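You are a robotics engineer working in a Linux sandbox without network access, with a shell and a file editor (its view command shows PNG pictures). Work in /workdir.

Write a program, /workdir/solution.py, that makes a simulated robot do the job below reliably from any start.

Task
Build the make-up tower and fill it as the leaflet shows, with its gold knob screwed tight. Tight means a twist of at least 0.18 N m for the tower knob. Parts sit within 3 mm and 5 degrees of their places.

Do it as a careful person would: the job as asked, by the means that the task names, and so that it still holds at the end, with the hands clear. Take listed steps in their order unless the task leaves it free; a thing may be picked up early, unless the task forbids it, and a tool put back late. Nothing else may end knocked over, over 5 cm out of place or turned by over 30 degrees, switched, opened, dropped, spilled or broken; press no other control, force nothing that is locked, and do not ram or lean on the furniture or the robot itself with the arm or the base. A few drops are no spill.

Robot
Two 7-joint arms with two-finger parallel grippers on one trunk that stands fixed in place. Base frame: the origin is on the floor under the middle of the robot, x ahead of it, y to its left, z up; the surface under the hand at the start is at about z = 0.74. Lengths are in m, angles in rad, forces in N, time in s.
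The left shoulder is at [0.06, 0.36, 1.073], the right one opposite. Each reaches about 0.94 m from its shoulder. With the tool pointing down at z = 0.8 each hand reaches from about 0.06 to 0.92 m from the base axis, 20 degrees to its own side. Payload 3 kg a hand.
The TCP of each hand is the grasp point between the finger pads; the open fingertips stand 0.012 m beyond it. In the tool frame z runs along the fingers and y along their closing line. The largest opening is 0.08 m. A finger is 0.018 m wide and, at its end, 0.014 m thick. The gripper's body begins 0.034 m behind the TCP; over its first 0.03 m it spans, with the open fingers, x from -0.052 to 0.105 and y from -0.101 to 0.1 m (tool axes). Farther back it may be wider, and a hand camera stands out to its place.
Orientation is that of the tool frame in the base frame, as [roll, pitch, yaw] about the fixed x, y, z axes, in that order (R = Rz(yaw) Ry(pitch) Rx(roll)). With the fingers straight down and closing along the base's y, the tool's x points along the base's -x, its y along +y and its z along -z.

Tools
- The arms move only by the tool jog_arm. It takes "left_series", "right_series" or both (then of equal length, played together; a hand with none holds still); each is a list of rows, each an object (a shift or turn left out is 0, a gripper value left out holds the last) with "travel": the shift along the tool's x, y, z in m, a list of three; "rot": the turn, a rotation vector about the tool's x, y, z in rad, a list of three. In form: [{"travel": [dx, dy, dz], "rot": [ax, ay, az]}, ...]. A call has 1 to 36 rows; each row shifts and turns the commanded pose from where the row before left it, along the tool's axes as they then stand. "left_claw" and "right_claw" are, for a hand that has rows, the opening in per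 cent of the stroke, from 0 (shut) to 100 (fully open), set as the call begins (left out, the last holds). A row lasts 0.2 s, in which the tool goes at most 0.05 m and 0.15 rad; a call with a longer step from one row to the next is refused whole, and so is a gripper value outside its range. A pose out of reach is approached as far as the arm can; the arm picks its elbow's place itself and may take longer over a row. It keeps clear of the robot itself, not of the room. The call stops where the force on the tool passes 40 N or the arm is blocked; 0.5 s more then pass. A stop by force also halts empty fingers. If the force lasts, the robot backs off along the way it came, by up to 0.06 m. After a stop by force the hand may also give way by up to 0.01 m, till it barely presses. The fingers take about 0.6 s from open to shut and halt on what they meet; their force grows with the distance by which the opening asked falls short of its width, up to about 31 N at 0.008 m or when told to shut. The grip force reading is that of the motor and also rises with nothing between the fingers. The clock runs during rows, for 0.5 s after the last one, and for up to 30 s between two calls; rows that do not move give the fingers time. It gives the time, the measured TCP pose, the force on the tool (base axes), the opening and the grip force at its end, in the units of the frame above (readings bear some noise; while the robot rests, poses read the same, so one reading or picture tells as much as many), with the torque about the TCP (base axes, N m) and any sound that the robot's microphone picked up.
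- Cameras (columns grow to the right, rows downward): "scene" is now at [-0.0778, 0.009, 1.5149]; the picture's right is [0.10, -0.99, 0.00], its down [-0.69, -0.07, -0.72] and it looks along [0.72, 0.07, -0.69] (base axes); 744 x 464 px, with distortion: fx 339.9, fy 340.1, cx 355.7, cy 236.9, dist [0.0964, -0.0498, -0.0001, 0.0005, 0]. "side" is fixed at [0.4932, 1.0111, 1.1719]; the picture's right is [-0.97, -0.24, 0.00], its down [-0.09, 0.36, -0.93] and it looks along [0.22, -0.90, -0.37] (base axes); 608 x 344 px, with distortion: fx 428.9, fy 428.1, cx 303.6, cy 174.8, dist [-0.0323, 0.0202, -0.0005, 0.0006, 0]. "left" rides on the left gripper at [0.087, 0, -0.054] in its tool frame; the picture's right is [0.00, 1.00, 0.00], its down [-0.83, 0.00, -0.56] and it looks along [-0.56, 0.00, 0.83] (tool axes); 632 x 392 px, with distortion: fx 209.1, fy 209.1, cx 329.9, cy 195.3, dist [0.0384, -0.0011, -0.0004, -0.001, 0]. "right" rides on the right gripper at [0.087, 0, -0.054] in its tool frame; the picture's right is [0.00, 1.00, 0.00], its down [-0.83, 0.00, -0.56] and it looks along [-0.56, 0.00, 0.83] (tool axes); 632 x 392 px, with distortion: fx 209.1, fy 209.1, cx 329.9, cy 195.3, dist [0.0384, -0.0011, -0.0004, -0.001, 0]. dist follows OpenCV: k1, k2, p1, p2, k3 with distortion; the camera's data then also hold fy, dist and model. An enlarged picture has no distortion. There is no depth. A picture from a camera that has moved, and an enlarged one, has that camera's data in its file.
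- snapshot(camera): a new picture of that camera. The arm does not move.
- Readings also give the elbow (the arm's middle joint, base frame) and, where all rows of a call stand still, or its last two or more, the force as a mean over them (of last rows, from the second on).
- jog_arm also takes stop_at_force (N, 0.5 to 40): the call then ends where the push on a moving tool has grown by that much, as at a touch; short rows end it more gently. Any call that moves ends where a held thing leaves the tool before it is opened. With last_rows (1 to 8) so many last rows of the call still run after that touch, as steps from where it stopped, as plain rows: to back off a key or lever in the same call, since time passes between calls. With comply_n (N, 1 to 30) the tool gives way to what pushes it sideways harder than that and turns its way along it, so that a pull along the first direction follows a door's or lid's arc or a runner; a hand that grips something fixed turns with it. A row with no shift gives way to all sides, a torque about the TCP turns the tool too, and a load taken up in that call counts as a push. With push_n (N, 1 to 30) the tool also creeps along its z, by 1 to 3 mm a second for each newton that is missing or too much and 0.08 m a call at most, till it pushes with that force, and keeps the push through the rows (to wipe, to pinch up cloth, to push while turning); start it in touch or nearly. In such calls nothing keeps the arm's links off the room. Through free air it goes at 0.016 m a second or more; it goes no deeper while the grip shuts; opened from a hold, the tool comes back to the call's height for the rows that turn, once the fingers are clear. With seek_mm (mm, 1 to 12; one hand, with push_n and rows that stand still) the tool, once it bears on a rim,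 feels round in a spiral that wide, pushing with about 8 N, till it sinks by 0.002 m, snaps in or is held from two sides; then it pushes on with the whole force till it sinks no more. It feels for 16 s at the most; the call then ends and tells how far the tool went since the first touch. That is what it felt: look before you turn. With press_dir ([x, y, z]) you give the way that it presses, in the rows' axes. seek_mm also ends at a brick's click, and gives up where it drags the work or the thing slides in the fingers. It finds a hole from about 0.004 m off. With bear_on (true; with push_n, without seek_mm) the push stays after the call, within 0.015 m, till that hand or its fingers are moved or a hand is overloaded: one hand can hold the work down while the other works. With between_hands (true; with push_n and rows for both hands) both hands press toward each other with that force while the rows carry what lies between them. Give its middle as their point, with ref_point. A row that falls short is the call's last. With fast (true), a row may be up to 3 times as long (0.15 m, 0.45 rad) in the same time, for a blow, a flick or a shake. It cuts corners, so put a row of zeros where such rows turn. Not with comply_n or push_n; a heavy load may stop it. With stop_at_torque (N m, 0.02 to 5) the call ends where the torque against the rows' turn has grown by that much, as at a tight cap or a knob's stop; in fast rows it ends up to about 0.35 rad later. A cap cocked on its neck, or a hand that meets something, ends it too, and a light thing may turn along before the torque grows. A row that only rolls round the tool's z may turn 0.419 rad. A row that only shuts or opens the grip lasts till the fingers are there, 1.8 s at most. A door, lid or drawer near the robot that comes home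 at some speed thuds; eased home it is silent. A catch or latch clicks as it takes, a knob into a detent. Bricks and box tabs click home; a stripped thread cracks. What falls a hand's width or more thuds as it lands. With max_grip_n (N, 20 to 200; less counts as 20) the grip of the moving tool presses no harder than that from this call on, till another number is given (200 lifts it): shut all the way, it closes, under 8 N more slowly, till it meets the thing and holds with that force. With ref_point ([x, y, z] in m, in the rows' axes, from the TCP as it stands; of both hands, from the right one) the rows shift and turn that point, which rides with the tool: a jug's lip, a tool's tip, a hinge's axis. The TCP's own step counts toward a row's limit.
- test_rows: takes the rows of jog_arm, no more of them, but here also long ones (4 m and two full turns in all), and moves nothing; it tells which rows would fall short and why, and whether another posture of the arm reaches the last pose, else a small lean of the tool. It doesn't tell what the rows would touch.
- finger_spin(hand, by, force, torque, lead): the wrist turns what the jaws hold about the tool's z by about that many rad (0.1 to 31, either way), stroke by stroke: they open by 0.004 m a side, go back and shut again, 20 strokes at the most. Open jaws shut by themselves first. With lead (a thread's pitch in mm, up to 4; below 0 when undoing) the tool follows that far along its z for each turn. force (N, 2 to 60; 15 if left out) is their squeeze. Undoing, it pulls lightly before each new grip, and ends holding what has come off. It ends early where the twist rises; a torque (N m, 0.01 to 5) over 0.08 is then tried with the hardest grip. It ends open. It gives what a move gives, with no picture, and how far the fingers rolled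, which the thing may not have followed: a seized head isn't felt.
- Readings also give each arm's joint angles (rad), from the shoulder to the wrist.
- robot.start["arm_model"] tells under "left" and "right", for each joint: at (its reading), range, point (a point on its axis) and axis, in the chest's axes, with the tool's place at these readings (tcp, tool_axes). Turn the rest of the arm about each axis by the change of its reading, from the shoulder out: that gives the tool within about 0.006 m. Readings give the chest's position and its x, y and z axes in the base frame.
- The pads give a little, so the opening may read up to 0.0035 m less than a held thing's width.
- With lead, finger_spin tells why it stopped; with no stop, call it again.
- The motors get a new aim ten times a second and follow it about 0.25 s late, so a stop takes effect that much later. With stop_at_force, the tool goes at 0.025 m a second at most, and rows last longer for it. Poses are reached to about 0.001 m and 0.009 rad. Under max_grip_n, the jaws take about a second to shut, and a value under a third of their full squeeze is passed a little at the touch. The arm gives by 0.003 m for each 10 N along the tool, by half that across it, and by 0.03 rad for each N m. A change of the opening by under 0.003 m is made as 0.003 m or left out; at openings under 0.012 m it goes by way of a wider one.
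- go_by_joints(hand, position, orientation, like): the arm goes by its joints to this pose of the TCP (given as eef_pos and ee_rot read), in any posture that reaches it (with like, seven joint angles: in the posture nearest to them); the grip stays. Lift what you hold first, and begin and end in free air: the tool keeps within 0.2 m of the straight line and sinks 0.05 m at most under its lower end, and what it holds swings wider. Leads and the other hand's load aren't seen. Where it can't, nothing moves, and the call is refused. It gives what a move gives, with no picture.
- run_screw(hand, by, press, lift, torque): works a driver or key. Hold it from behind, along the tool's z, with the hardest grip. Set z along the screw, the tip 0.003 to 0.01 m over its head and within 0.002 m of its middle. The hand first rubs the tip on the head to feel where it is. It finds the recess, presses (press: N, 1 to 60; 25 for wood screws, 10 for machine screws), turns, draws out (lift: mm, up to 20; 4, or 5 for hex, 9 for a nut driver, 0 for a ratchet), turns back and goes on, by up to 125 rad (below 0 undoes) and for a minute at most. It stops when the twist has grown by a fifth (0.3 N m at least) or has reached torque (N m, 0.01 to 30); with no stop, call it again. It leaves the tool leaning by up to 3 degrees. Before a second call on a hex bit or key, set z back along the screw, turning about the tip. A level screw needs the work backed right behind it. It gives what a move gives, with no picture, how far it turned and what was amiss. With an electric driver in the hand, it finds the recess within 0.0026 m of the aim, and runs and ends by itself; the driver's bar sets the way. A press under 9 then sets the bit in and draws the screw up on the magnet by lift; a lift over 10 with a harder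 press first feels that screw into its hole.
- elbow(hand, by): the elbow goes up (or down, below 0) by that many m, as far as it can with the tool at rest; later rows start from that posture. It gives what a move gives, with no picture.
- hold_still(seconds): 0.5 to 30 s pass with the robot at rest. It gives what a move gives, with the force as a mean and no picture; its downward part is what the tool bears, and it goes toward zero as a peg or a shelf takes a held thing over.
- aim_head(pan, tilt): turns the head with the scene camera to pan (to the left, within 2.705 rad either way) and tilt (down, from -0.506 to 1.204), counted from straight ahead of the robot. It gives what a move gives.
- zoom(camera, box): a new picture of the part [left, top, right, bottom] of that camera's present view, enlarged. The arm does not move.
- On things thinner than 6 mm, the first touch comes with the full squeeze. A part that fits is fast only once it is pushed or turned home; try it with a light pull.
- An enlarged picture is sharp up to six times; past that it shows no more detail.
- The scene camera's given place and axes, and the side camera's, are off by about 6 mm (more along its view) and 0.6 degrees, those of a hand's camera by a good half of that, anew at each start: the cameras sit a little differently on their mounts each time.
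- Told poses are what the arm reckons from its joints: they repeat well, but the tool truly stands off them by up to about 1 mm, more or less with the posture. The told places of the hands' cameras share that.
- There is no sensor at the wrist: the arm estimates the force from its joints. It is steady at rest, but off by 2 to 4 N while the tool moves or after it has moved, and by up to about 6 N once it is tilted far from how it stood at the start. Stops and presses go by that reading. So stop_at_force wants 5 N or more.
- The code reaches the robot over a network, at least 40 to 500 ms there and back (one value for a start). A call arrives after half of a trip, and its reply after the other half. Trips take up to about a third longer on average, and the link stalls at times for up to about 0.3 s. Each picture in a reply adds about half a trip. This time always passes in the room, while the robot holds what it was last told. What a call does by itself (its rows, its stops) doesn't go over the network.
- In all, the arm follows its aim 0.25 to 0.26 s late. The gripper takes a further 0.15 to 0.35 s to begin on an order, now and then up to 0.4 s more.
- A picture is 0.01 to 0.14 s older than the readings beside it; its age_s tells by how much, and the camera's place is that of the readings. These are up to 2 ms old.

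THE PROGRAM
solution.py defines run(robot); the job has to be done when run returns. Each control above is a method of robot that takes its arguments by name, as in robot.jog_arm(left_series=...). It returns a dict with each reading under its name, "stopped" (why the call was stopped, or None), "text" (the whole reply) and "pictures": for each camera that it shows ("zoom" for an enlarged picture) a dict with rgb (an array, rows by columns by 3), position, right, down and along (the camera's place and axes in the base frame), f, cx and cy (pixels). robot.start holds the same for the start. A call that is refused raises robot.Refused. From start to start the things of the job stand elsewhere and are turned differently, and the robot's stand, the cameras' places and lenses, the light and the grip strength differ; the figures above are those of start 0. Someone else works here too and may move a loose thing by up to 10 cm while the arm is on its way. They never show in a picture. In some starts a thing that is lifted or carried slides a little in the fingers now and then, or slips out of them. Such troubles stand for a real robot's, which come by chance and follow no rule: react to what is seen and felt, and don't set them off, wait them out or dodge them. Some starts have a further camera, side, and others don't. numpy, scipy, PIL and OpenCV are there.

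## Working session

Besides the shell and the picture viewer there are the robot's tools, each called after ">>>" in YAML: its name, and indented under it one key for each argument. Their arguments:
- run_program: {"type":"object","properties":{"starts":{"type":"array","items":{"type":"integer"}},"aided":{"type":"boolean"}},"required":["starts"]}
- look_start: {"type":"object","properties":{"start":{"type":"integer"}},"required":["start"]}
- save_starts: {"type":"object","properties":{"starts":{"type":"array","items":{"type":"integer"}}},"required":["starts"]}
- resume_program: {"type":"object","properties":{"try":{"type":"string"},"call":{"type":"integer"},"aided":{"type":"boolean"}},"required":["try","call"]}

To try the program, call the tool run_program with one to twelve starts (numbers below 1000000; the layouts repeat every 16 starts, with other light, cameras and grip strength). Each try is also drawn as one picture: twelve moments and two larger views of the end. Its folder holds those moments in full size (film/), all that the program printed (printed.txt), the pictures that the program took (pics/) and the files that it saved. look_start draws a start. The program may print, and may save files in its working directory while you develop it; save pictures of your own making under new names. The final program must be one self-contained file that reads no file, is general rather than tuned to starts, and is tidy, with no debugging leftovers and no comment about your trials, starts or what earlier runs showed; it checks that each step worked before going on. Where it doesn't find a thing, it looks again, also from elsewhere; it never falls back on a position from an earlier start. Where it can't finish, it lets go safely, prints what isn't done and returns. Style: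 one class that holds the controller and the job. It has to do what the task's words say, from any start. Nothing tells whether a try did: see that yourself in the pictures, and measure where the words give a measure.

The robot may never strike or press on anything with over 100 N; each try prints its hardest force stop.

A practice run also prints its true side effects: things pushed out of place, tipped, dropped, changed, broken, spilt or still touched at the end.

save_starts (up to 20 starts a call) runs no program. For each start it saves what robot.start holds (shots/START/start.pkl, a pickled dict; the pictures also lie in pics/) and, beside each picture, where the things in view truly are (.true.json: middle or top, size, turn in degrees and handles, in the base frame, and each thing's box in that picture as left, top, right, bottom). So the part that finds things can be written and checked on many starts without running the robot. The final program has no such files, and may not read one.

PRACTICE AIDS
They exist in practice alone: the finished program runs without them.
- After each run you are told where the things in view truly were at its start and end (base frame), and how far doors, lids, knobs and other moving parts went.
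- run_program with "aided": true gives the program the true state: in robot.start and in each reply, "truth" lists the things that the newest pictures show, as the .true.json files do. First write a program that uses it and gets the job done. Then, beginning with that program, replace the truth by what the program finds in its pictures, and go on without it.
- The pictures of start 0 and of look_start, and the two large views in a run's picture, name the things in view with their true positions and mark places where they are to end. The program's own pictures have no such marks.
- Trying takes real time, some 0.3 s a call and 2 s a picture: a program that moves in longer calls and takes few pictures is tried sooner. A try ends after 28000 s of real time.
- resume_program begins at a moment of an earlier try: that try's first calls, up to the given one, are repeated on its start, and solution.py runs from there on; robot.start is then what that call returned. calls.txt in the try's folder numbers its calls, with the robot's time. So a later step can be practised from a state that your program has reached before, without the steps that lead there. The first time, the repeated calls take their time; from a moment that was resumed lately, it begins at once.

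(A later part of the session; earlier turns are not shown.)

>>> run_program:
  starts: [71,72,73,74,75,76,77,78,79,80,81,82]

```text
start 71: the program ran to its end; ended at 895 s after 533 calls; force stops 0; side effects: none; picture: runs/032_start71/film.png
truly, at the start (base frame, m): tower base middle [0.769, 0.129, 0.757], turned -87.0 degrees; cream pot middle [0.618, 0.394, 0.76], turned -115.0 degrees; divider middle [0.642, 0.568, 0.771], turned 14.0 degrees; cream pot middle [0.575, 0.309, 0.76], turned -71.0 degrees; divider middle [0.651, 0.534, 0.771], turned 14.0 degrees; cream pot middle [0.801, 0.33, 0.76], turned -89.0 degrees; divider middle [0.659, 0.5, 0.771], turned 14.0 degrees; cream pot middle [0.706, 0.305, 0.76], turned -47.0 degrees; divider middle [0.667, 0.466, 0.771], turned 14.0 degrees; tower column middle [0.595, 0.109, 0.784], turned -68.0 degrees; large tier middle [0.944, 0.491, 0.791], turned 110.0 degrees; small tier middle [0.876, -0.107, 0.755], turned -64.0 degrees; serum bottle middle [0.853, -0.341, 0.767], turned 139.0 degrees; black lipstick middle [0.645, -0.051, 0.774], turned -3.0 degrees; serum bottle middle [0.696, -0.315, 0.767], turned 159.0 degrees; black lipstick middle [0.712, -0.194, 0.774], turned 125.0 degrees
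truly, at the end (base frame, m): tower base middle [0.658, 0.091, 0.757], turned -90.0 degrees; cream pot middle [0.704, 0.045, 0.772], turned -116.0 degrees; divider middle [0.658, 0.025, 0.775], turned -90.0 degrees; cream pot middle [0.704, 0.138, 0.772], turned -161.0 degrees; divider middle [0.657, 0.158, 0.775], turned -90.0 degrees; cream pot middle [0.611, 0.139, 0.772], turned -89.0 degrees; divider middle [0.723, 0.091, 0.775], turned 0.0 degrees; cream pot middle [0.611, 0.045, 0.772], turned -137.0 degrees; divider middle [0.592, 0.091, 0.775], turned 0.0 degrees; tower column middle [0.658, 0.091, 0.796], turned -89.0 degrees; large tier middle [0.658, 0.091, 0.873], turned -1.0 degrees; small tier middle [0.942, -0.06, 0.755], turned -64.0 degrees; serum bottle middle [0.704, 0.137, 0.854], turned 108.0 degrees; black lipstick middle [0.645, -0.051, 0.774], turned -3.0 degrees; serum bottle middle [0.704, 0.044, 0.854], turned 114.0 degrees; black lipstick middle [0.712, -0.194, 0.774], turned 125.0 degrees
Setback: the fingers did not close on the small tier.
Setback: there is no way to take the small tier to its place.
Setback: there is no way to take the small tier to its place.
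Setback: there is no way to take the small tier to its place.
Setback: there is no way to take the small tier to its place.
Setback: there is no way to take the small tier to its place.
Setback: there is no way to take the small tier to its place.
Setback: there is no way to take the small tier to its place.
Setback: there is no way to take the small tier to its place.
Setback: there is no way to take the small tier to its place.
Not done: 1 x small tier not in place, 1 x knob not in place, 4 x lipstick not in place.

start 72: the program ran to its end; ended at 1453 s after 784 calls; force stops 0; side effects: none; picture: runs/032_start72/film.png
truly, at the start (base frame, m): tower base middle [0.82, -0.022, 0.757], turned -94.0 degrees; cream pot middle [0.696, 0.205, 0.76], turned -13.0 degrees; divider middle [0.671, 0.401, 0.771], turned 1.0 degrees; cream pot middle [0.65, 0.075, 0.76], turned 74.0 degrees; divider middle [0.672, 0.366, 0.771], turned 1.0 degrees; cream pot middle [0.804, 0.39, 0.76], turned 43.0 degrees; divider middle [0.672, 0.331, 0.771], turned 1.0 degrees; cream pot middle [0.628, -0.06, 0.76], turned -58.0 degrees; divider middle [0.673, 0.296, 0.771], turned 1.0 degrees; tower column middle [0.648, -0.354, 0.784], turned -28.0 degrees; large tier middle [0.84, 0.245, 0.791], turned -90.0 degrees; small tier middle [0.944, -0.297, 0.755], turned -86.0 degrees; serum bottle middle [0.624, -0.27, 0.767], turned -66.0 degrees; black lipstick middle [0.711, -0.253, 0.774], turned -134.0 degrees; serum bottle middle [0.666, -0.17, 0.767], turned -135.0 degrees; black lipstick middle [0.872, -0.466, 0.774], turned -132.0 degrees
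truly, at the end (base frame, m): tower base middle [0.668, 0.017, 0.757], turned 0.0 degrees; cream pot middle [0.621, 0.064, 0.772], turned 3.0 degrees; divider middle [0.668, -0.05, 0.775], turned -90.0 degrees; cream pot middle [0.714, -0.029, 0.772], turned 102.0 degrees; divider middle [0.601, 0.017, 0.775], turned 0.0 degrees; cream pot middle [0.714, 0.064, 0.772], turned -47.0 degrees; divider middle [0.733, 0.018, 0.775], turned 0.0 degrees; cream pot middle [0.622, -0.029, 0.772], turned -119.0 degrees; divider middle [0.668, 0.084, 0.775], turned -90.0 degrees; tower column middle [0.668, 0.017, 0.796], turned -89.0 degrees; large tier middle [0.668, 0.016, 0.873], turned -180.0 degrees; small tier middle [0.668, 0.017, 0.899], turned -90.0 degrees; serum bottle middle [0.715, -0.03, 0.854], turned -125.0 degrees; black lipstick middle [0.668, 0.051, 0.923], turned -103.0 degrees; serum bottle middle [0.622, -0.031, 0.854], turned -150.0 degrees; black lipstick middle [0.633, 0.017, 0.923], turned -132.0 degrees
Setback: the column has slipped out of the fingers.
Setback: the knob does not come tight.
The tower is built and filled, and its knob is tight.

start 73: the program ran to its end; ended at 1393 s after 723 calls; force stops 0; side effects: none; picture: runs/032_start73/film.png
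truly, at the start (base frame, m): tower base middle [0.803, 0.048, 0.757], turned -81.0 degrees; cream pot middle [0.824, 0.466, 0.76], turned -9.0 degrees; divider middle [0.668, 0.475, 0.771], turned -5.0 degrees; cream pot middle [0.571, 0.347, 0.76], turned -4.0 degrees; divider middle [0.665, 0.44, 0.771], turned -5.0 degrees; cream pot middle [0.707, 0.291, 0.76], turned -102.0 degrees; divider middle [0.662, 0.405, 0.771], turned -5.0 degrees; cream pot middle [0.621, 0.169, 0.76], turned -53.0 degrees; divider middle [0.659, 0.37, 0.771], turned -5.0 degrees; tower column middle [0.643, -0.141, 0.784], turned 57.0 degrees; large tier middle [0.84, 0.295, 0.791], turned -90.0 degrees; small tier middle [0.813, -0.231, 0.755], turned 118.0 degrees; serum bottle middle [0.7, -0.264, 0.767], turned 54.0 degrees; black lipstick middle [0.695, -0.337, 0.774], turned 178.0 degrees; serum bottle middle [0.627, -0.315, 0.767], turned 80.0 degrees; black lipstick middle [0.74, -0.34, 0.774], turned 75.0 degrees
truly, at the end (base frame, m): tower base middle [0.673, 0.007, 0.757], turned 180.0 degrees; cream pot middle [0.72, -0.04, 0.772], turned -25.0 degrees; divider middle [0.672, -0.059, 0.775], turned -90.0 degrees; cream pot middle [0.72, 0.054, 0.772], turned -124.0 degrees; divider middle [0.674, 0.073, 0.775], turned -90.0 degrees; cream pot middle [0.627, -0.039, 0.772], turned 152.0 degrees; divider middle [0.608, 0.007, 0.775], turned 0.0 degrees; cream pot middle [0.626, 0.054, 0.772], turned -38.0 degrees; divider middle [0.738, 0.007, 0.775], turned 0.0 degrees; tower column middle [0.673, 0.007, 0.796], turned 0.0 degrees; large tier middle [0.673, 0.007, 0.873], turned -179.0 degrees; small tier middle [0.673, 0.007, 0.899], turned 91.0 degrees; serum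 bottle middle [0.72, -0.039, 0.854], turned -6.0 degrees; black lipstick middle [0.673, -0.028, 0.923], turned -138.0 degrees; serum bottle middle [0.627, -0.041, 0.854], turned 80.0 degrees; black lipstick middle [0.707, 0.007, 0.923], turned -33.0 degrees
Setback: the lipstick has slipped out of the fingers.
The tower is built and filled, and its knob is tight.

start 74: the program ran to its end; ended at 1199 s after 667 calls; force stops 0; side effects: none; picture: runs/032_start74/film.png
truly, at the start (base frame, m): tower base middle [0.794, -0.092, 0.757], turned 85.0 degrees; cream pot middle [0.627, 0.148, 0.76], turned -85.0 degrees; divider middle [0.677, 0.371, 0.771], turned 1.0 degrees; cream pot middle [0.813, 0.437, 0.76], turned 73.0 degrees; divider middle [0.678, 0.336, 0.771], turned 1.0 degrees; cream pot middle [0.697, 0.12, 0.76], turned 42.0 degrees; divider middle [0.678, 0.301, 0.771], turned 1.0 degrees; cream pot middle [0.613, 0.062, 0.76], turned -70.0 degrees; divider middle [0.679, 0.266, 0.771], turned 1.0 degrees; tower column middle [0.635, -0.173, 0.784], turned 24.0 degrees; large tier middle [0.841, 0.214, 0.791], turned -86.0 degrees; small tier middle [0.92, -0.381, 0.755], turned -92.0 degrees; serum bottle middle [0.823, -0.391, 0.767], turned -82.0 degrees; black lipstick middle [0.751, -0.573, 0.774], turned 144.0 degrees; serum bottle middle [0.643, -0.073, 0.767], turned 85.0 degrees; black lipstick middle [0.599, -0.253, 0.774], turned 93.0 degrees
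truly, at the end (base frame, m): tower base middle [0.688, -0.032, 0.757], turned 90.0 degrees; cream pot middle [0.641, 0.014, 0.772], turned -70.0 degrees; divider middle [0.753, -0.033, 0.775], turned 0.0 degrees; cream pot middle [0.734, -0.079, 0.772], turned 58.0 degrees; divider middle [0.687, -0.098, 0.775], turned -90.0 degrees; cream pot middle [0.734, 0.015, 0.772], turned -33.0 degrees; divider middle [0.688, 0.034, 0.775], turned -90.0 degrees; cream pot middle [0.641, -0.078, 0.772], turned -100.0 degrees; divider middle [0.621, -0.033, 0.775], turned 0.0 degrees; tower column middle [0.688, -0.032, 0.796], turned -1.0 degrees; large tier middle [0.688, -0.033, 0.873], turned -180.0 degrees; small tier middle [0.688, -0.032, 0.899], turned 0.0 degrees; serum bottle middle [0.734, 0.015, 0.854], turned -37.0 degrees; black lipstick middle [0.688, 0.002, 0.923], turned -155.0 degrees; serum bottle middle [0.735, -0.079, 0.854], turned 41.0 degrees; black lipstick middle [0.653, -0.033, 0.923], turned 34.0 degrees
Setback: the pot is not where it was.
The tower is built and filled, and its knob is tight.

start 75: the program ran to its end; ended at 1179 s after 670 calls; force stops 0; side effects: none; picture: runs/032_start75/film.png
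truly, at the start (base frame, m): tower base middle [0.802, -0.001, 0.757], turned 110.0 degrees; cream pot middle [0.612, 0.263, 0.76], turned -179.0 degrees; divider middle [0.702, 0.348, 0.771], turned -1.0 degrees; cream pot middle [0.61, -0.15, 0.76], turned 92.0 degrees; divider middle [0.701, 0.313, 0.771], turned -1.0 degrees; cream pot middle [0.779, 0.47, 0.76], turned 86.0 degrees; divider middle [0.7, 0.278, 0.771], turned -1.0 degrees; cream pot middle [0.617, 0.179, 0.76], turned 91.0 degrees; divider middle [0.699, 0.243, 0.771], turned -1.0 degrees; tower column middle [0.897, -0.207, 0.784], turned 50.0 degrees; large tier middle [0.858, 0.252, 0.791], turned -88.0 degrees; small tier middle [0.851, -0.309, 0.755], turned 7.0 degrees; serum bottle middle [0.621, -0.068, 0.767], turned -105.0 degrees; black lipstick middle [0.863, -0.404, 0.774], turned -29.0 degrees; serum bottle middle [0.734, -0.347, 0.767], turned -47.0 degrees; black lipstick middle [0.727, -0.185, 0.774], turned 138.0 degrees
truly, at the end (base frame, m): tower base middle [0.661, 0.022, 0.757], turned 180.0 degrees; cream pot middle [0.615, -0.025, 0.772], turned 60.0 degrees; divider middle [0.662, -0.045, 0.775], turned -90.0 degrees; cream pot middle [0.709, 0.068, 0.772], turned 31.0 degrees; divider middle [0.595, 0.022, 0.775], turned 0.0 degrees; cream pot middle [0.614, 0.069, 0.772], turned 72.0 degrees; divider middle [0.727, 0.022, 0.775], turned 0.0 degrees; cream pot middle [0.707, -0.025, 0.772], turned 121.0 degrees; divider middle [0.661, 0.088, 0.775], turned -90.0 degrees; tower column middle [0.662, 0.022, 0.796], turned 180.0 degrees; large tier middle [0.662, 0.022, 0.873], turned -180.0 degrees; small tier middle [0.662, 0.022, 0.899], turned -180.0 degrees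; serum bottle middle [0.615, 0.069, 0.854], turned -87.0 degrees; black lipstick middle [0.627, 0.022, 0.923], turned -29.0 degrees; serum bottle middle [0.709, -0.025, 0.854], turned -92.0 degrees; black lipstick middle [0.662, 0.056, 0.923], turned 169.0 degrees
The tower is built and filled, and its knob is tight.

start 76: the program ran to its end; ended at 1299 s after 705 calls; force stops 0; side effects: none; picture: runs/032_start76/film.png
truly, at the start (base frame, m): tower base middle [0.811, 0.016, 0.757], turned -89.0 degrees; cream pot middle [0.648, 0.519, 0.76], turned 27.0 degrees; divider middle [0.74, 0.539, 0.771], turned -1.0 degrees; cream pot middle [0.598, 0.215, 0.76], turned -67.0 degrees; divider middle [0.739, 0.504, 0.771], turned -1.0 degrees; cream pot middle [0.605, 0.432, 0.76], turned 51.0 degrees; divider middle [0.738, 0.469, 0.771], turned -1.0 degrees; cream pot middle [0.631, 0.128, 0.76], turned -76.0 degrees; divider middle [0.737, 0.434, 0.771], turned -1.0 degrees; tower column middle [0.745, -0.152, 0.784], turned 148.0 degrees; large tier middle [0.84, 0.306, 0.791], turned 89.0 degrees; small tier middle [0.903, -0.234, 0.755], turned -88.0 degrees; serum bottle middle [0.674, -0.226, 0.767], turned -90.0 degrees; black lipstick middle [0.733, -0.341, 0.774], turned -99.0 degrees; serum bottle middle [0.868, -0.401, 0.767], turned -98.0 degrees; black lipstick middle [0.821, -0.22, 0.774], turned -6.0 degrees
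truly, at the end (base frame, m): tower base middle [0.673, 0.008, 0.757], turned 180.0 degrees; cream pot middle [0.626, 0.055, 0.772], turned 11.0 degrees; divider middle [0.673, -0.058, 0.775], turned -90.0 degrees; cream pot middle [0.72, 0.054, 0.772], turned -157.0 degrees; divider middle [0.673, 0.074, 0.775], turned -90.0 degrees; cream pot middle [0.626, -0.038, 0.772], turned -54.0 degrees; divider middle [0.607, 0.008, 0.775], turned 0.0 degrees; cream pot middle [0.72, -0.039, 0.772], turned -90.0 degrees; divider middle [0.738, 0.008, 0.775], turned 0.0 degrees; tower column middle [0.673, 0.008, 0.796], turned 88.0 degrees; large tier middle [0.673, 0.008, 0.873], turned 90.0 degrees; small tier middle [0.672, 0.008, 0.899], turned 0.0 degrees; serum bottle middle [0.626, 0.055, 0.854], turned -60.0 degrees; black lipstick middle [0.672, 0.041, 0.923], turned -56.0 degrees; serum bottle middle [0.719, 0.054, 0.854], turned -8.0 degrees; black lipstick middle [0.707, 0.008, 0.923], turned -65.0 degrees
The tower is built and filled, and its knob is tight.

start 77: the program ran to its end; ended at 2043 s after 935 calls; force stops 0; side effects: none; picture: runs/032_start77/film.png
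truly, at the start (base frame, m): tower base middle [0.813, 0.067, 0.757], turned -83.0 degrees; cream pot middle [0.655, 0.657, 0.76], turned 85.0 degrees; divider middle [0.713, 0.554, 0.771], turned 29.0 degrees; cream pot middle [0.668, 0.292, 0.76], turned -108.0 degrees; divider middle [0.73, 0.524, 0.771], turned 29.0 degrees; cream pot middle [0.597, -0.038, 0.76], turned -169.0 degrees; divider middle [0.747, 0.493, 0.771], turned 29.0 degrees; cream pot middle [0.597, 0.376, 0.76], turned -152.0 degrees; divider middle [0.764, 0.463, 0.771], turned 29.0 degrees; tower column middle [0.682, -0.286, 0.784], turned -139.0 degrees; large tier middle [0.817, 0.307, 0.791], turned -94.0 degrees; small tier middle [0.813, -0.198, 0.755], turned -85.0 degrees; serum bottle middle [0.72, -0.125, 0.767], turned 10.0 degrees; black lipstick middle [0.597, -0.181, 0.774], turned 35.0 degrees; serum bottle middle [0.745, -0.373, 0.767], turned 82.0 degrees; black lipstick middle [0.642, -0.137, 0.774], turned 176.0 degrees
truly, at the end (base frame, m): tower base middle [0.658, 0.032, 0.757], turned 180.0 degrees; cream pot middle [0.704, -0.014, 0.772], turned 55.0 degrees; divider middle [0.658, -0.034, 0.775], turned -90.0 degrees; cream pot middle [0.704, 0.079, 0.772], turned -132.0 degrees; divider middle [0.592, 0.032, 0.775], turned 0.0 degrees; cream pot middle [0.61, -0.015, 0.772], turned 161.0 degrees; divider middle [0.723, 0.032, 0.775], turned 0.0 degrees; cream pot middle [0.612, 0.078, 0.772], turned -151.0 degrees; divider middle [0.658, 0.099, 0.775], turned -90.0 degrees; tower column middle [0.658, 0.032, 0.796], turned -91.0 degrees; large tier middle [0.658, 0.032, 0.873], turned -180.0 degrees; small tier middle [0.658, 0.032, 0.899], turned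 -180.0 degrees; serum bottle middle [0.705, -0.015, 0.854], turned -79.0 degrees; black lipstick middle [0.658, 0.066, 0.923], turned 65.0 degrees; serum bottle middle [0.611, 0.078, 0.854], turned 127.0 degrees; black lipstick middle [0.658, -0.003, 0.923], turned -154.0 degrees
Setback: the pot has slipped out of the fingers.
Setback: the knob has slipped out of the fingers.
Setback: the knob has slipped out of the fingers.
The tower is built and filled, and its knob is tight.

start 78: the program ran to its end; ended at 1390 s after 677 calls; force stops 0; side effects: none; picture: runs/032_start78/film.png
truly, at the start (base frame, m): tower base middle [0.75, 0.006, 0.757], turned -95.0 degrees; cream pot middle [0.593, 0.238, 0.76], turned 57.0 degrees; divider middle [0.634, 0.423, 0.771], turned 22.0 degrees; cream pot middle [0.597, 0.169, 0.76], turned -87.0 degrees; divider middle [0.647, 0.391, 0.771], turned 22.0 degrees; cream pot middle [0.553, -0.034, 0.76], turned 128.0 degrees; divider middle [0.661, 0.359, 0.771], turned 22.0 degrees; cream pot middle [0.69, 0.177, 0.76], turned -47.0 degrees; divider middle [0.674, 0.326, 0.771], turned 22.0 degrees; tower column middle [0.626, -0.272, 0.784], turned 160.0 degrees; large tier middle [0.906, 0.272, 0.791], turned -148.0 degrees; small tier middle [0.88, -0.278, 0.755], turned -73.0 degrees; serum bottle middle [0.763, -0.408, 0.767], turned 139.0 degrees; black lipstick middle [0.783, -0.297, 0.774], turned -139.0 degrees; serum bottle middle [0.735, -0.245, 0.767], turned -149.0 degrees; black lipstick middle [0.588, 0.048, 0.774], turned -115.0 degrees
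truly, at the end (base frame, m): tower base middle [0.723, -0.002, 0.757], turned -90.0 degrees; cream pot middle [0.676, 0.045, 0.772], turned 72.0 degrees; divider middle [0.722, -0.068, 0.775], turned -90.0 degrees; cream pot middle [0.769, -0.048, 0.772], turned -11.0 degrees; divider middle [0.788, -0.002, 0.775], turned 0.0 degrees; cream pot middle [0.676, -0.049, 0.772], turned 99.0 degrees; divider middle [0.722, 0.064, 0.775], turned -90.0 degrees; cream pot middle [0.769, 0.044, 0.772], turned -123.0 degrees; divider middle [0.656, -0.002, 0.775], turned 0.0 degrees; tower column middle [0.722, -0.002, 0.796], turned -90.0 degrees; large tier middle [0.722, -0.002, 0.873], turned 91.0 degrees; small tier middle [0.722, -0.002, 0.899], turned -89.0 degrees; serum bottle middle [0.677, -0.05, 0.854], turned -85.0 degrees; black lipstick middle [0.687, -0.002, 0.923], turned 176.0 degrees; serum bottle middle [0.77, -0.047, 0.854], turned 149.0 degrees; black lipstick middle [0.756, -0.001, 0.923], turned -84.0 degrees
Setback: the pot is not where it was.
The tower is built and filled, and its knob is tight.

start 79: the program ran to its end; ended at 1331 s after 711 calls; force stops 0; side effects: none; picture: runs/032_start79/film.png
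truly, at the start (base frame, m): tower base middle [0.804, 0.08, 0.757], turned -80.0 degrees; cream pot middle [0.886, 0.466, 0.76], turned -72.0 degrees; divider middle [0.621, 0.498, 0.771], turned 27.0 degrees; cream pot middle [0.631, 0.159, 0.76], turned 47.0 degrees; divider middle [0.637, 0.467, 0.771], turned 27.0 degrees; cream pot middle [0.71, 0.327, 0.76], turned -93.0 degrees; divider middle [0.653, 0.436, 0.771], turned 27.0 degrees; cream pot middle [0.596, 0.306, 0.76], turned 76.0 degrees; divider middle [0.669, 0.404, 0.771], turned 27.0 degrees; tower column middle [0.615, -0.059, 0.784], turned 24.0 degrees; large tier middle [0.845, 0.317, 0.791], turned 177.0 degrees; small tier middle [0.906, -0.253, 0.755], turned -20.0 degrees; serum bottle middle [0.79, -0.447, 0.767], turned 16.0 degrees; black lipstick middle [0.676, -0.13, 0.774], turned 171.0 degrees; serum bottle middle [0.738, -0.207, 0.767], turned -26.0 degrees; black lipstick middle [0.688, -0.281, 0.774], turned 151.0 degrees
truly, at the end (base frame, m): tower base middle [0.677, 0.013, 0.757], turned -90.0 degrees; cream pot middle [0.723, -0.034, 0.772], turned -117.0 degrees; divider middle [0.678, -0.053, 0.775], turned -90.0 degrees; cream pot middle [0.724, 0.059, 0.772], turned -29.0 degrees; divider middle [0.678, 0.079, 0.775], turned -90.0 degrees; cream pot middle [0.631, 0.059, 0.772], turned -93.0 degrees; divider middle [0.612, 0.013, 0.775], turned 0.0 degrees; cream pot middle [0.631, -0.034, 0.772], turned 16.0 degrees; divider middle [0.743, 0.012, 0.775], turned 0.0 degrees; tower column middle [0.678, 0.013, 0.796], turned -1.0 degrees; large tier middle [0.677, 0.013, 0.873], turned 90.0 degrees; small tier middle [0.678, 0.012, 0.899], turned 89.0 degrees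; serum bottle middle [0.631, -0.033, 0.854], turned 151.0 degrees; black lipstick middle [0.643, 0.013, 0.923], turned 110.0 degrees; serum bottle middle [0.631, 0.06, 0.854], turned 93.0 degrees; black lipstick middle [0.711, 0.012, 0.923], turned 104.0 degrees
Setback: the base is not where it was.
The tower is built and filled, and its knob is tight.

start 80: the program ran to its end; ended at 2030 s after 957 calls; force stops 0; side effects: none; picture: runs/032_start80/film.png
truly, at the start (base frame, m): tower base middle [0.778, 0.111, 0.757], turned -89.0 degrees; cream pot middle [0.895, 0.514, 0.76], turned 74.0 degrees; divider middle [0.633, 0.514, 0.771], turned -2.0 degrees; cream pot middle [0.612, 0.227, 0.76], turned -6.0 degrees; divider middle [0.632, 0.479, 0.771], turned -2.0 degrees; cream pot middle [0.606, 0.093, 0.76], turned -17.0 degrees; divider middle [0.631, 0.444, 0.771], turned -2.0 degrees; cream pot middle [0.71, 0.329, 0.76], turned -41.0 degrees; divider middle [0.629, 0.409, 0.771], turned -2.0 degrees; tower column middle [0.656, -0.261, 0.784], turned -144.0 degrees; large tier middle [0.855, 0.354, 0.791], turned -90.0 degrees; small tier middle [0.935, -0.248, 0.755], turned -4.0 degrees; serum bottle middle [0.835, -0.312, 0.767], turned -13.0 degrees; black lipstick middle [0.696, -0.347, 0.774], turned -21.0 degrees; serum bottle middle [0.682, -0.106, 0.767], turned 134.0 degrees; black lipstick middle [0.661, -0.045, 0.774], turned 106.0 degrees
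truly, at the end (base frame, m): tower base middle [0.662, 0.058, 0.757], turned -90.0 degrees; cream pot middle [0.709, 0.104, 0.772], turned -46.0 degrees; divider middle [0.727, 0.058, 0.775], turned 0.0 degrees; cream pot middle [0.615, 0.104, 0.772], turned 9.0 degrees; divider middle [0.596, 0.058, 0.775], turned 0.0 degrees; cream pot middle [0.615, 0.012, 0.772], turned -129.0 degrees; divider middle [0.663, 0.124, 0.775], turned -90.0 degrees; cream pot middle [0.708, 0.011, 0.772], turned -41.0 degrees; divider middle [0.662, -0.008, 0.775], turned -90.0 degrees; tower column middle [0.662, 0.058, 0.796], turned 179.0 degrees; large tier middle [0.662, 0.058, 0.873], turned -180.0 degrees; small tier middle [0.662, 0.058, 0.899], turned 90.0 degrees; serum bottle middle [0.708, 0.104, 0.854], turned -56.0 degrees; black lipstick middle [0.662, 0.092, 0.923], turned 24.0 degrees; serum bottle middle [0.709, 0.011, 0.854], turned 44.0 degrees; black lipstick middle [0.663, 0.023, 0.923], turned 122.0 degrees
Setback: the pot has slipped out of the fingers.
Setback: the pot has slipped out of the fingers.
Setback: the divider has slipped out of the fingers.
Setback: the small tier has slipped out of the fingers.
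Setback: the knob has slipped out of the fingers.
The tower is built and filled, and its knob is tight.

start 81: the program ran to its end; ended at 2626 s after 1211 calls; force stops 0; side effects: none; picture: runs/032_start81/film.png
truly, at the start (base frame, m): tower base middle [0.768, -0.069, 0.757], turned -82.0 degrees; cream pot middle [0.716, 0.444, 0.76], turned 173.0 degrees; divider middle [0.65, 0.369, 0.771], turned 1.0 degrees; cream pot middle [0.597, -0.025, 0.76], turned -159.0 degrees; divider middle [0.651, 0.334, 0.771], turned 1.0 degrees; cream pot middle [0.786, 0.105, 0.76], turned -99.0 degrees; divider middle [0.651, 0.299, 0.771], turned 1.0 degrees; cream pot middle [0.681, 0.144, 0.76], turned -35.0 degrees; divider middle [0.651, 0.264, 0.771], turned 1.0 degrees; tower column middle [0.72, -0.31, 0.784], turned -96.0 degrees; large tier middle [0.828, 0.237, 0.791], turned -89.0 degrees; small tier middle [0.698, -0.547, 0.755], turned 108.0 degrees; serum bottle middle [0.652, -0.382, 0.767], turned -75.0 degrees; black lipstick middle [0.612, -0.149, 0.774], turned 37.0 degrees; serum bottle middle [0.706, -0.375, 0.767], turned -108.0 degrees; black lipstick middle [0.807, -0.245, 0.774], turned -179.0 degrees
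truly, at the end (base frame, m): tower base middle [0.657, -0.009, 0.757], turned -90.0 degrees; cream pot middle [0.611, -0.055, 0.772], turned 114.0 degrees; divider middle [0.657, 0.058, 0.775], turned -90.0 degrees; cream pot middle [0.705, -0.056, 0.772], turned -132.0 degrees; divider middle [0.723, -0.008, 0.775], turned 0.0 degrees; cream pot middle [0.704, 0.039, 0.772], turned -173.0 degrees; divider middle [0.592, -0.009, 0.775], turned 0.0 degrees; cream pot middle [0.61, 0.039, 0.772], turned -5.0 degrees; divider middle [0.658, -0.075, 0.775], turned -90.0 degrees; tower column middle [0.658, -0.008, 0.796], turned -89.0 degrees; large tier middle [0.657, -0.009, 0.873], turned -89.0 degrees; small tier middle [0.658, -0.009, 0.899], turned -179.0 degrees; serum bottle middle [0.704, 0.038, 0.854], turned -120.0 degrees; black lipstick middle [0.691, -0.008, 0.923], turned 147.0 degrees; serum bottle middle [0.705, -0.055, 0.854], turned -152.0 degrees; black lipstick middle [0.658, -0.044, 0.923], turned -147.0 degrees
Setback: the pot has slipped out of the fingers.
Setback: the pot has slipped out of the fingers.
Setback: the pot has slipped out of the fingers.
Setback: the divider has slipped out of the fingers.
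Setback: the lipstick has slipped out of the fingers.
Setback: the lipstick has slipped out of the fingers.
The tower is built and filled, and its knob is tight.

start 82: the program ran to its end; ended at 1335 s after 641 calls; force stops 0; side effects: none; picture: runs/032_start82/film.png
truly, at the start (base frame, m): tower base middle [0.76, 0.053, 0.757], turned -78.0 degrees; cream pot middle [0.586, 0.017, 0.76], turned 168.0 degrees; divider middle [0.655, 0.51, 0.771], turned 15.0 degrees; cream pot middle [0.586, 0.16, 0.76], turned -4.0 degrees; divider middle [0.664, 0.476, 0.771], turned 15.0 degrees; cream pot middle [0.652, 0.307, 0.76], turned -98.0 degrees; divider middle [0.673, 0.442, 0.771], turned 15.0 degrees; cream pot middle [0.662, 0.234, 0.76], turned -74.0 degrees; divider middle [0.682, 0.408, 0.771], turned 15.0 degrees; tower column middle [0.783, -0.332, 0.784], turned -59.0 degrees; large tier middle [0.855, 0.305, 0.791], turned -93.0 degrees; small tier middle [0.903, -0.192, 0.755], turned 82.0 degrees; serum bottle middle [0.656, -0.147, 0.767], turned 36.0 degrees; black lipstick middle [0.732, -0.312, 0.774], turned 25.0 degrees; serum bottle middle [0.783, -0.396, 0.767], turned 172.0 degrees; black lipstick middle [0.58, -0.077, 0.774], turned 152.0 degrees
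truly, at the end (base frame, m): tower base middle [0.673, 0.032, 0.757], turned -90.0 degrees; cream pot middle [0.719, -0.015, 0.772], turned -163.0 degrees; divider middle [0.673, -0.033, 0.775], turned -90.0 degrees; cream pot middle [0.626, -0.014, 0.772], turned -49.0 degrees; divider middle [0.673, 0.097, 0.775], turned -90.0 degrees; cream pot middle [0.72, 0.079, 0.772], turned 171.0 degrees; divider middle [0.738, 0.032, 0.775], turned 0.0 degrees; cream pot middle [0.626, 0.078, 0.772], turned -58.0 degrees; divider middle [0.608, 0.033, 0.775], turned 0.0 degrees; tower column middle [0.673, 0.032, 0.796], turned -3.0 degrees; large tier middle [0.673, 0.032, 0.873], turned 180.0 degrees; small tier middle [0.673, 0.032, 0.899], turned 180.0 degrees; serum bottle middle [0.626, -0.014, 0.854], turned 155.0 degrees; black lipstick middle [0.673, 0.066, 0.923], turned 70.0 degrees; serum bottle middle [0.627, 0.079, 0.854], turned -142.0 degrees; black lipstick middle [0.638, 0.032, 0.923], turned 77.0 degrees
The tower is built and filled, and its knob is tight.
```

```bash
cd /workdir && python dev/dg.py 032; grep -n "PICK small" -A32 runs/032_start71/log.txt | cut -c1-210; grep -h calibrated runs/032*/log.txt | awk '{print $5}' | sort | head -3
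```

```text
start71  colL. basL. potL. potL. potL. potL. divL. divL. divL. divL. colR. larL~0.8. botR. botR. botR. botR~0.2. smaR~0.6
  !460 the fingers did not close on the small tier [F495 sma 942,-59,739 z1.0 0.67/0.87]
  !495 there is no way to take the small tier to its plac !502 !506 !510 !514 !518 !522 !526 !530
start72  potL. potR. basR~0.4. potL. potR. potL. potL. divL. divL. divL. divL. colR
  !333 the column has slipped out of the fingers [F358 col 652,-360,740 z1.0 0.61/0.87] colR. larL~0.2. botR. botR. botR. botR. smaR~0.4. smaR<SLID@539>(1.2) knoR~0.2. knoR<SLID@585>(8.8) sp2
  !592 the knob does not come tight [F618 kno 667,17,921 z1.0 0.60/0.80] knoR sp18 sp15 sp1 tw[-3.9 -3.7] tw[0.21 0.18] lipR. lipR. lipR. lipR~0.2. tw[-0.51 -0.27] min pot-17
start73  basL~0.2. potL. potL. potL. potL~0.2. divL. divL. divL(1.3) divL. colR. larL. botR. botR. botR. botR. smaR. knoR<SLID@463>(8.2) sp18 sp15 sp4 tw[-6.28 -5.86] tw[0.9 0.42] lipR. lipR
  !542 the lipstick has slipped out of the fingers [F597 lip 727,-326,749 z0.0 0.67/0.77] lipR{1.6>0.0,0.5>1.1}. [F632 lip 794,-437,740 z1.0 0.58/0.71] lipR. lipR. lipR~0.6. tw[0.95 0.91] min pot-15
start74  potL
  !52 the pot is not where it was [F75 pot 584,104,740 z1.0 0.74/0.91] botR. basR. potR. potL. potL. potL~0.2. divL. divL. divL. divL~0.2. colR. larL~0.2. botR(-1.6) botR. botR. botR~0.2. smaR~0.6. knoR(8.2) sp18 sp15 sp4 tw[-6.68 -6.26] tw[0.26 0.52] lipR. lipR. lipR. lipR. tw[ 0.26 -0.02] min pot-20
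start75  botR. basR~0.4. potL. potL. potL. potL~0.2. divL. divL. divL. divL. colR~0.4. larL~0.2. botR. botR. botR. botR. smaR~0.2. lipR. knoR(7.7) sp18 sp15 sp4 tw[-4.44 -3.83] tw[0.36 0.24] lipR. lipR. lipR. lipR~0.2. tw[1.16 0.97] min pot-10
start76  potL. lipL. basL~0.4. potL. potL. potL. potL. divL. divL(1.2) divL. divL. colR. larL. botR(-1.6) botR. botR~0.2. botR~0.2. lipR. smaR~0.4. lipR. knoR(8.4) sp18 sp15 sp4 tw[-6.64 -5.62] tw[0.98 0.31] lipR. lipR. lipR. lipL. tw[0.74 0.02] min pot-8
start77  potR. basL~0.2. potL. potL. potR. potL
  !180 the pot has slipped out of the fingers [F237 pot 705,47,782 z-0.2 0.60/0.70] potL{1.8>1.6,0.1>0.1}. [F269 pot 738,157,761 z0.0 0.63/0.78] potL{1.6>0.3,0.4>0.8}. [F301 pot 658,230,740 z1.0 0.72/0.87] potL. divL. divL. divL. divL. colR. larL. botR(-1.2) botR. botR. botR~0.2. smaR. knoR~0.6
  !620 the knob has slipped out of the fingers [F645 kno 873,-284,759 z-1.0 0.76/0.91] lipR. knoR{3.1>1.9,0.5>0.8}<SLID@679><SLID@682>(-9.9) [F698 kno 724,-473,754 z0.0 0.68/0.72] knoR{1.5>0.3,0.8>0.4} !708 [F731 kno 716,-470,754 z0.1 0.70/0.68] knoR{1.5>0.3,0.7>0.5}. [F764 kno 758,-473,741 z1.0 0.66/0.93] knoR(9.4) sp18 sp15 sp3 tw[-6.17 -6.04] tw[0.27 0.17] lipR. lipR. lipR. lipR. tw[0.41 0.39] min pot-14
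start78  basL. potL
  !73 the pot is not where it was [F97 pot 784,188,740 z1.0 0.74/0.92] potL. potR. potR. potL. divL. divL. divL. divL~0.2. colR. larL~0.6. botR. botR(-1.6) botR<SLID@428>. botR~0.2. smaR~0.4. knoR~0.2. knoR(8.2) sp18 sp15 sp4 tw[-7.34 -6.77] tw[1.89 1.65] lipR. lipR. lipR. lipL~0.2. tw[0.35 1.5 ] min pot-21
start79  colR. basL~0.2
  !75 the base is not where it was [F101 bas 733,38,740 z1.0 0.75/0.92] basL. potL. potL. potL. potL~0.4. divL. divL. divL. divL. colR. larL~0.2. botR(-1.5) botR. botR(-1.9) botR~0.4. smaR~0.4. lipR. knoR(9.3) sp18 sp15 sp4 tw[-4.04 -4.21] tw[-0.16 -0.2 ] lipR. lipR. lipR. lipR~0.2. tw[-0.19 0.13] min pot-18
start80  potL
  !55 the pot has slipped out of the fingers [F80 pot 607,101,740 z1.0 0.74/0.76] lipR. potR !111 [F166 pot 571,115,761 z-0.0 0.34/0.79] potR{1.6>0.3,0.7>0.6}<SLID@184>. [F200 pot 788,-468,740 z1.0 0.72/0.77] basL. potL. potL. potR. potL~0.4. divL
  !332 the divider has slipped out of the fingers [F357 div 692,342,743 z-0.0 0.82/0.82] divL{1.6>1.9,0.1>0.2}(-9.0) [F392 div 762,639,742 z-0.0 0.86/0.83] divL{1.6>0.0,0.5>1.1}. [F426 div 782,648,741 z1.0 0.63/0.94] divL. divL. divL. divL. colR<SLID@562>(7.6)(18.6). larL~0.2. botR(-1.4) botR. botR. botR~0.2. smaR~0.8
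  !706 the small tier has slipped out of the fingers [F731 sma 936,-248,740 z1.0 0.66/0.71] smaR~0.8. knoR
  !767 the knob has slipped out of the fingers [F790 kno 718,-121,740 z1.0 0.57/0.85] knoR(7.6) sp18 sp15 sp3 tw[-3.19 -2.69] tw[0.4 0.42] lipR. lipR. lipR~0.2. lipR~0.6. tw[0.42 0.42] min pot-14
start81  potL
  !55 the pot has slipped out of the fingers [F108 pot 628,-13,761 z0.0 0.49/0.72] potL{1.6>1.6,0.1>0.0} !119 [F173 pot 617,-40,761 z0.0 0.50/0.73] potL{1.6>1.6,0.0>0.0}. [F208 pot 800,372,761 z0.0 0.53/0.71] basR. potL{1.6>0.3,0.6>0.7}. [F264 pot 797,396,740 z1.0 0.74/0.88] potL !273 [F328 pot 746,282,761 z0.0 0.51/0.60] potL{1.6>1.6,0.1>0.1}. [F360 pot 806,494,760 z0.0 0.60/0.80] potL{1.6>0.3,0.5>0.8}. [F392 pot 827,510,740 z1.0 0.75/0.88] potL. potL. potL. potL~0.2. divL. divL
  !531 the divider has slipped out of the fingers [F554 div 654,222,740 z1.0 0.60/0.88] divL. divL. divL. colR. larL. botR(-1.8) botR(-1.4) botR. botR(-1.5) smaR. knoR(8.2) sp19 sp15 sp3 tw[-6.28 -5.93] tw[0.31 0.61] lipR. lipR. lipR
  !921 the lipstick has slipped out of the fingers [F977 lip 657,-53,813 z-0.4 0.20/0.43] [F989 lip 594,-171,750 z-0.0 0.42/0.78] lipR{1.6>1.6,0.0>0.0}. [F1021 lip 702,-254,750 z-0.0 0.60/0.72] lipR{1.6>0.0,0.5>1.1} !1031 [F1084 lip 720,-286,750 z0.0 0.68/0.80] lipR{1.6>1.6,0.0>0.0}. [F1116 lip 731,-214,750 z0.0 0.64/0.76] lipR{1.6>0.0,0.5>1.1}. [F1149 lip 703,-243,740 z1.0 0.51/0.83] lipR. lipR~0.4. tw[0.39 1.1 ] min pot-17
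start82  potL. basL. potL. potL. potR. potL. divL. divL. divL. divL. colR. larL~0.2. botR(-1.2) botR. botR(-1.5) botR. smaR~0.6. knoR(8.2) sp18 sp15 sp5 tw[-6.31 -5.85] tw[ 0.04 -0.08] lipR. lipR. lipR~0.2. lipR~0.2. tw[ 0.07 -0.69] min pot-16
398:[451 709 real 1088] PICK small tier right [ 876. -105.  739.] -> [657.  92. 883.] h 16.80 None leans 0.00 0.00 tools 0.60 0.60 cost 7.89 tilt 0.60 yaws 0.46 -0.01
399-[452 712]   jog r 9 [ 876. -105.  839.] err [-0.01 -0.6  -0.94] [ 4.  1. -1.] F [ 1.3 -0.3  0.5] gap 39.10 {'claw': 48.8} 
400-[454 713]   around lipstick [743. -45.] 0.00
401-[454 713]   around lipstick [644. -50.] 0.00
402-[454 713]   around lipstick [ 712. -192.] 0.00
403-[455 713]   refit small tier d [-0.26 -0.57  0.68] [ 3.  1. -3.] z 739.77 sup 0.88 351
404-[456 716]   jog r 9 [ 876. -106.  772.] err [-0.1   0.08 -0.62] [-0. -2.  2.] F [-0.9 -0.4  0. ] gap 39.10 {'orce': 9} 
405-[458 718]   refit small tier d [-0.58  1.53  2.37] [ 9. -7. 10.] z 742.14 sup 0.37 197
406-[459 719]   jog r 3 [ 875. -105.  774.] err [-0.03 -0.17 -0.98] [-0.  2.  2.] F [-2.5 -1.1 -0.6] gap 39.10 {} 
407-[460 720]   jog r 1 [ 875. -105.  774.] err [ 0.07 -0.27 -0.18] [-0.  2.  2.] F [-2.5 -0.8  0.2] gap 0.00 {'ip_n': 200, 'claw': 0.0} 
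408-[460 720] SETBACK the fingers did not close on the small tier
409-[461 721]   jog l 1 [ 440.  380. 1150.] err [0.3  0.3  0.04] [-1. -2.  3.] F [ 0.6 -0.1  1.4] gap 79.70 {'claw': 100.0} 
410-[462 722]   jog l 1 [ 440.  380. 1150.] err [0.3  0.3  0.04] [-1. -2.  3.] F [ 0.6 -0.2  1.5] gap 79.70 {} 
411-[463 723]   jog r 1 [ 875. -105.  774.] err [ 0.07 -0.37 -0.18] [-0.  2.  2.] F [-2.6 -0.9  0.2] gap 39.00 {'claw': 48.8} 
412-[464 725]   jog r 7 [ 875. -105.  874.] err [ 0.17  0.23 -0.28] [-0.  2.  2.] F [-2.1  1.1 -0.4] gap 39.00 {} 
413-[466 729]   jog r 12 [ 580. -300. 1120.] err [-0.15 -0.25  0.34] [ 2. -2.  2.] F [ 0.8  0.3 -0.4] gap 80.00 {'claw': 100.0} 
414-[467 731]   jog l 6 [ 580.  300. 1120.] err [ 0.3  -0.4   0.44] [-2. -0.  6.] F [-0.7  0.6  1.5] gap 79.70 {'claw': 100.0} 
415-[472 732] survey tower 0.58 0.70 1.1 sma63/72 (9/24) rac69/100 (69/100) -60/28|-70/34|-36/68 -65/27|-72/37|-34/57 -68/34|-73/56|-34/41 -64/23|-76/6|-58/23 lip55/70 lip52/61 lip48/55 kno67/66 (67/66) missing
416-[473 744]   jog l 14 [ 730.  200. 1080.] err [ 0.2  -0.6   0.74] [0. 3. 2.] F [-0.7  0.4 -0.5] gap 79.70 {'claw': 100.0} 
417-[474 746]   jog r 6 [ 440. -380. 1150.] err [ 0.05 -0.05  0.64] [4. 0. 2.] F [ 0.4  0.7 -0.4] gap 80.00 {'claw': 100.0} 
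418-[478 751]   jog l 14 [ 440.  380. 1150.] err [ 0.2   0.6  -0.66] [ 2.  2. -0.] F [0.6 0.4 0. ] gap 79.70 {'claw': 100.0} 
419-[478 751]   elbow before l [ -31.  291. 1379.] [-0.43 -0.59  0.31  2.41  0.18  1.31 -0.22] [ 0.2   0.6  -0.66] 
420-[479 752]   elbow after l [ -38.  342. 1384.] [-0.13 -0.56  0.07  2.42  0.03  1.29 -0.09] [0.2  0.8  0.24] 
421-[480 756]   jog r 14 [ 730. -200. 1080.] err [ 0.25 -0.15 -1.06] [ 1. -2. -4.] F [-0.3 -0.7  0.2] gap 80.00 {'claw': 100.0} 
422-[483 757] survey tower 0.59 0.71 1.4 sma70/77 (70/77) rac69/100 (69/100) -60/28|-70/34|-36/68 -65/27|-72/37|-34/57 -68/34|-73/56|-34/41 -64/23|-76/6|-58/23 lip60/72 lip52/71 lip44/75 lip48/68 (48/68) kno67/
423-[484 777]   jog r 14 [ 722. -133.  920.] err [ 0.06 -0.42  0.04] [-3.  5.  2.] F [ 0.3  0.3 -1.1] gap 80.00 {} 
424-[487 780]   jog r 5 [ 779. -114.  890.] err [ 0.1   0.25 -0.06] [-1. -2. -4.] F [ 0.2 -1.5  0.6] gap 80.00 {} 
425-[490 785]   jog r 14 [ 789. -111.  890.] err [-0.26  0.21 -0.56] [-6.  2. -2.] F [ 0.4 -0.7 -1.5] gap 80.00 {} 
426-[493 790]   jog r 16 [ 817. -101.  900.] err [ 0.25  0.2  -0.06] [-3. -2. -3.] F [-0.7 -0.6 -0.2] gap 80.00 {} 
427-[495 791] NOTE fallen small tier [941. -58. 746.] -> [941.9 -59.  739.2] axis [ 0. -0.  1.] col 0.67 sup 0.87 1565
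428-[495 791]    tries [942. -59. 739.] [ 0. -0.  1.] 0.67 0.87
429-[495 791] SETBACK there is no way to take the small tier to its place
430-[496 805]   jog r 30 [ 580. -300. 1120.] err [ 0.35 -0.15 -0.36] [-4.  4. -1.] F [ 0.6 -2.1  0.7] gap 80.00 {'claw': 100.0} 
0.89
0.90
0.91
```

```bash
cd /workdir && awk '/^\[57[5-9] |^\[58[0-9] |^\[59[0-3] |^\[6(1[8-9]|2[0-9]|3[0-6]) /' runs/032_start72/log.txt | cut -c1-330
```

```text
[575 937]   jog r 10 [ 694. -442.  755.] err [-0.28  0.76  0.03] [-1. -4. -6.] F [ 1.9 -0.9 -2.3] gap 38.50 {'orce': 9} 
[577 938]   refit knob d [-0.88  0.18  0.75] [-1.  2. -0.] z 740.71 sup 0.96 54
[578 940]   jog r 1 [ 693. -443.  756.] err [0.76 0.13 0.17] [-2. -5. -5.] F [ 1.6 -0.4 -2.1] gap 38.50 {} 
[579 941]   jog r 1 [ 693. -443.  756.] err [0.76 0.23 0.47] [ 3.  2. -4.] F [ 1.5 -0.6 -1.5] gap 28.10 {'ip_n': 200, 'claw': 0.0} 
[580 949]   jog r 36 [ 677. -144.  916.] err [-0.38  0.46  0.64] [1. 1. 3.] F [ 0.3 -0.5 -2. ] gap 27.20 {} 
[581 952]   jog r 15 [668.  19. 955.] err [ 0.38  0.32 -0.15] [-1.  2.  2.] F [ 1.6 -1.4 -1.6] gap 27.10 {} 
[583 953]   around lipstick [ 588. -139.] 0.00
[584 953]   refit large tier d [ 0.2   0.32 -0.71] [ 0.  0. -8.] z 821.78 sup 0.60 151
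[585 953]   grip knob d [-0.06 -0.23 -0.02] [ 1. -0.  0.] z 938.80 sup 0.25 40
[585 953]   slid knob d [  0.23  -0.18 -13.22] [1. 4. 0.] z 925.59 sup 1.00 42
[585 953]   SLID knob
[586 955]   jog r 2 [668.  19. 956.] err [ 0.15 -0.2  -0.69] [1. 1. 1.] F [ 2.3  0.6 -2.3] gap 27.10 {'orce': 9} 
[588 956]   grip knob d [ 0.24  0.03 -0.15] [ 1. -4.  0.] z 927.34 sup 0.92 52
[588 956]   refit large tier d [-0.18 -0.04  0.03] [0. 0. 0.] z 821.80 sup 0.53 92
[589 957]   jog r 1 [668.  19. 956.] err [ 0.07  0.28 -0.31] [2. 1. 1.] F [ 2.   0.3 -2.3] gap 27.10 {} 
[590 960]   jog r 10 [668.  19. 941.] err [0.77 0.28 9.79] [ 2. -4.  1.] F [ 2.4 -1.3 -1.9] gap 26.90 {'orce': 10} stopped in row 9 (right hand): the force on the tool changed by as much as was asked; the commanded pose now lies on the row's line, as far along as the tool got
[590 960]  PRESS knob [ 0.75 -0.57  8.79] [-2. -4. -1.] F [ 0.1  -2.73 -1.9 ]
[591 982] spin [666.4   18.59 956.78] 0.60 fingers rolled: 2.443 | strokes: 2 | stopped: the grip shut on nothing
[592 983]   jog r 1 [666.  19. 957.] err [0. 0. 0.] [ 0.  0. -0.] F [ 1.7  0.7 -0.1] gap 37.60 {'claw': 47.5} 
[592 983] SETBACK the knob does not come tight
[593 984]   jog l 1 [ 440.  380. 1151.] err [0.4 0.3 0.5] [-5. -4.  5.] F [ 1.3  0.5 -1.5] gap 80.00 {'claw': 100.0} 
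[618 1020] NOTE fallen knob [667.  16. 935.] -> [667.4  16.9 921.1] axis [0.   0.01 1.  ] col 0.60 sup 0.80 214
[618 1020]    tries [667.  17. 921.] [0.   0.01 1.  ] 0.60 0.80
[618 1020 real 1522] PICK knob right [667.  17. 921.] -> [668.  18. 914.] h 3 None leans 0.01 0.00 tools 0.01 0.00 cost 3.45 tilt 0.00 yaws 1.30 1.04
[619 1031]   jog l 32 [ 440.  380. 1150.] err [1.8  0.   0.76] [-2. -0.  6.] F [-0.4 -0.1 -0.6] gap 80.00 {'claw': 100.0} 
[620 1034]   jog r 13 [667.  17. 969.] err [-0.47  0.38 -1.42] [-9.  6. -1.] F [ 0.6 -2.3 -0.7] gap 37.70 {'claw': 47.5} 
[622 1035]   around lipstick [ 588. -139.] 0.00
[623 1035]   refit knob d [ 0.5  -0.19  0.19] [-0. -3.  0.] z 921.34 sup 0.98 54
[624 1038]   jog r 6 [668.  17. 936.] err [ 0.32 -0.1  -0.26] [-3.  1.  2.] F [ 1.9 -1.5 -1.5] gap 37.70 {'orce': 9} 
[626 1039]   refit knob d [-0.47  0.04  0.17] [ 2. -4. -0.] z 921.50 sup 0.94 54
[627 1040]   jog r 1 [668.  17. 936.] err [-0.08 -0.   -0.36] [-3.  1.  2.] F [ 2.  -0.5 -1.8] gap 27.80 {'ip_n': 200, 'claw': 0.0} 
[628 1106] spin [668.3   18.29 932.68] 43.60 fingers rolled: 18.326 | strokes: 7
[629 1169] spin [669.2   17.59 929.18] 42.50 fingers rolled: 15.708 | strokes: 6
[630 1195] spin [667.2   17.59 928.28] 42.50 fingers rolled: 1.955 | strokes: 3 | stopped: the twist at the wrist rose to the torque asked for
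[631 1196]   jog r 1 [667.  18. 928.] err [0. 0. 0.] [ 0. -0.  0.] F [ 0.9 -1.9 -1.2] gap 37.50 {'claw': 47.5} 
[632 1198]   jog r 5 [667.  18. 962.] err [0.2  0.5  0.29] [-0. -0. -0.] F [ 2.3 -0.4 -0.7] gap 37.50 {} 
[634 1199]   refit knob d [-0.82 -0.3   1.02] [ 7.  9. -0.] z 914.82 sup 0.96 54
[635 1203]   jog r 14 [ 440. -380. 1150.] err [-1.9   1.29  0.78] [1. 0. 6.] F [ 2.6 -0.3 -2.1] gap 80.00 {'claw': 100.0} 
[636 1206]   jog l 11 [555.  81. 920.] err [-0.81  0.36 -0.44] [-3.  2.  4.] F [ 0.3  0.2 -1.6] gap 80.00 {} 
```

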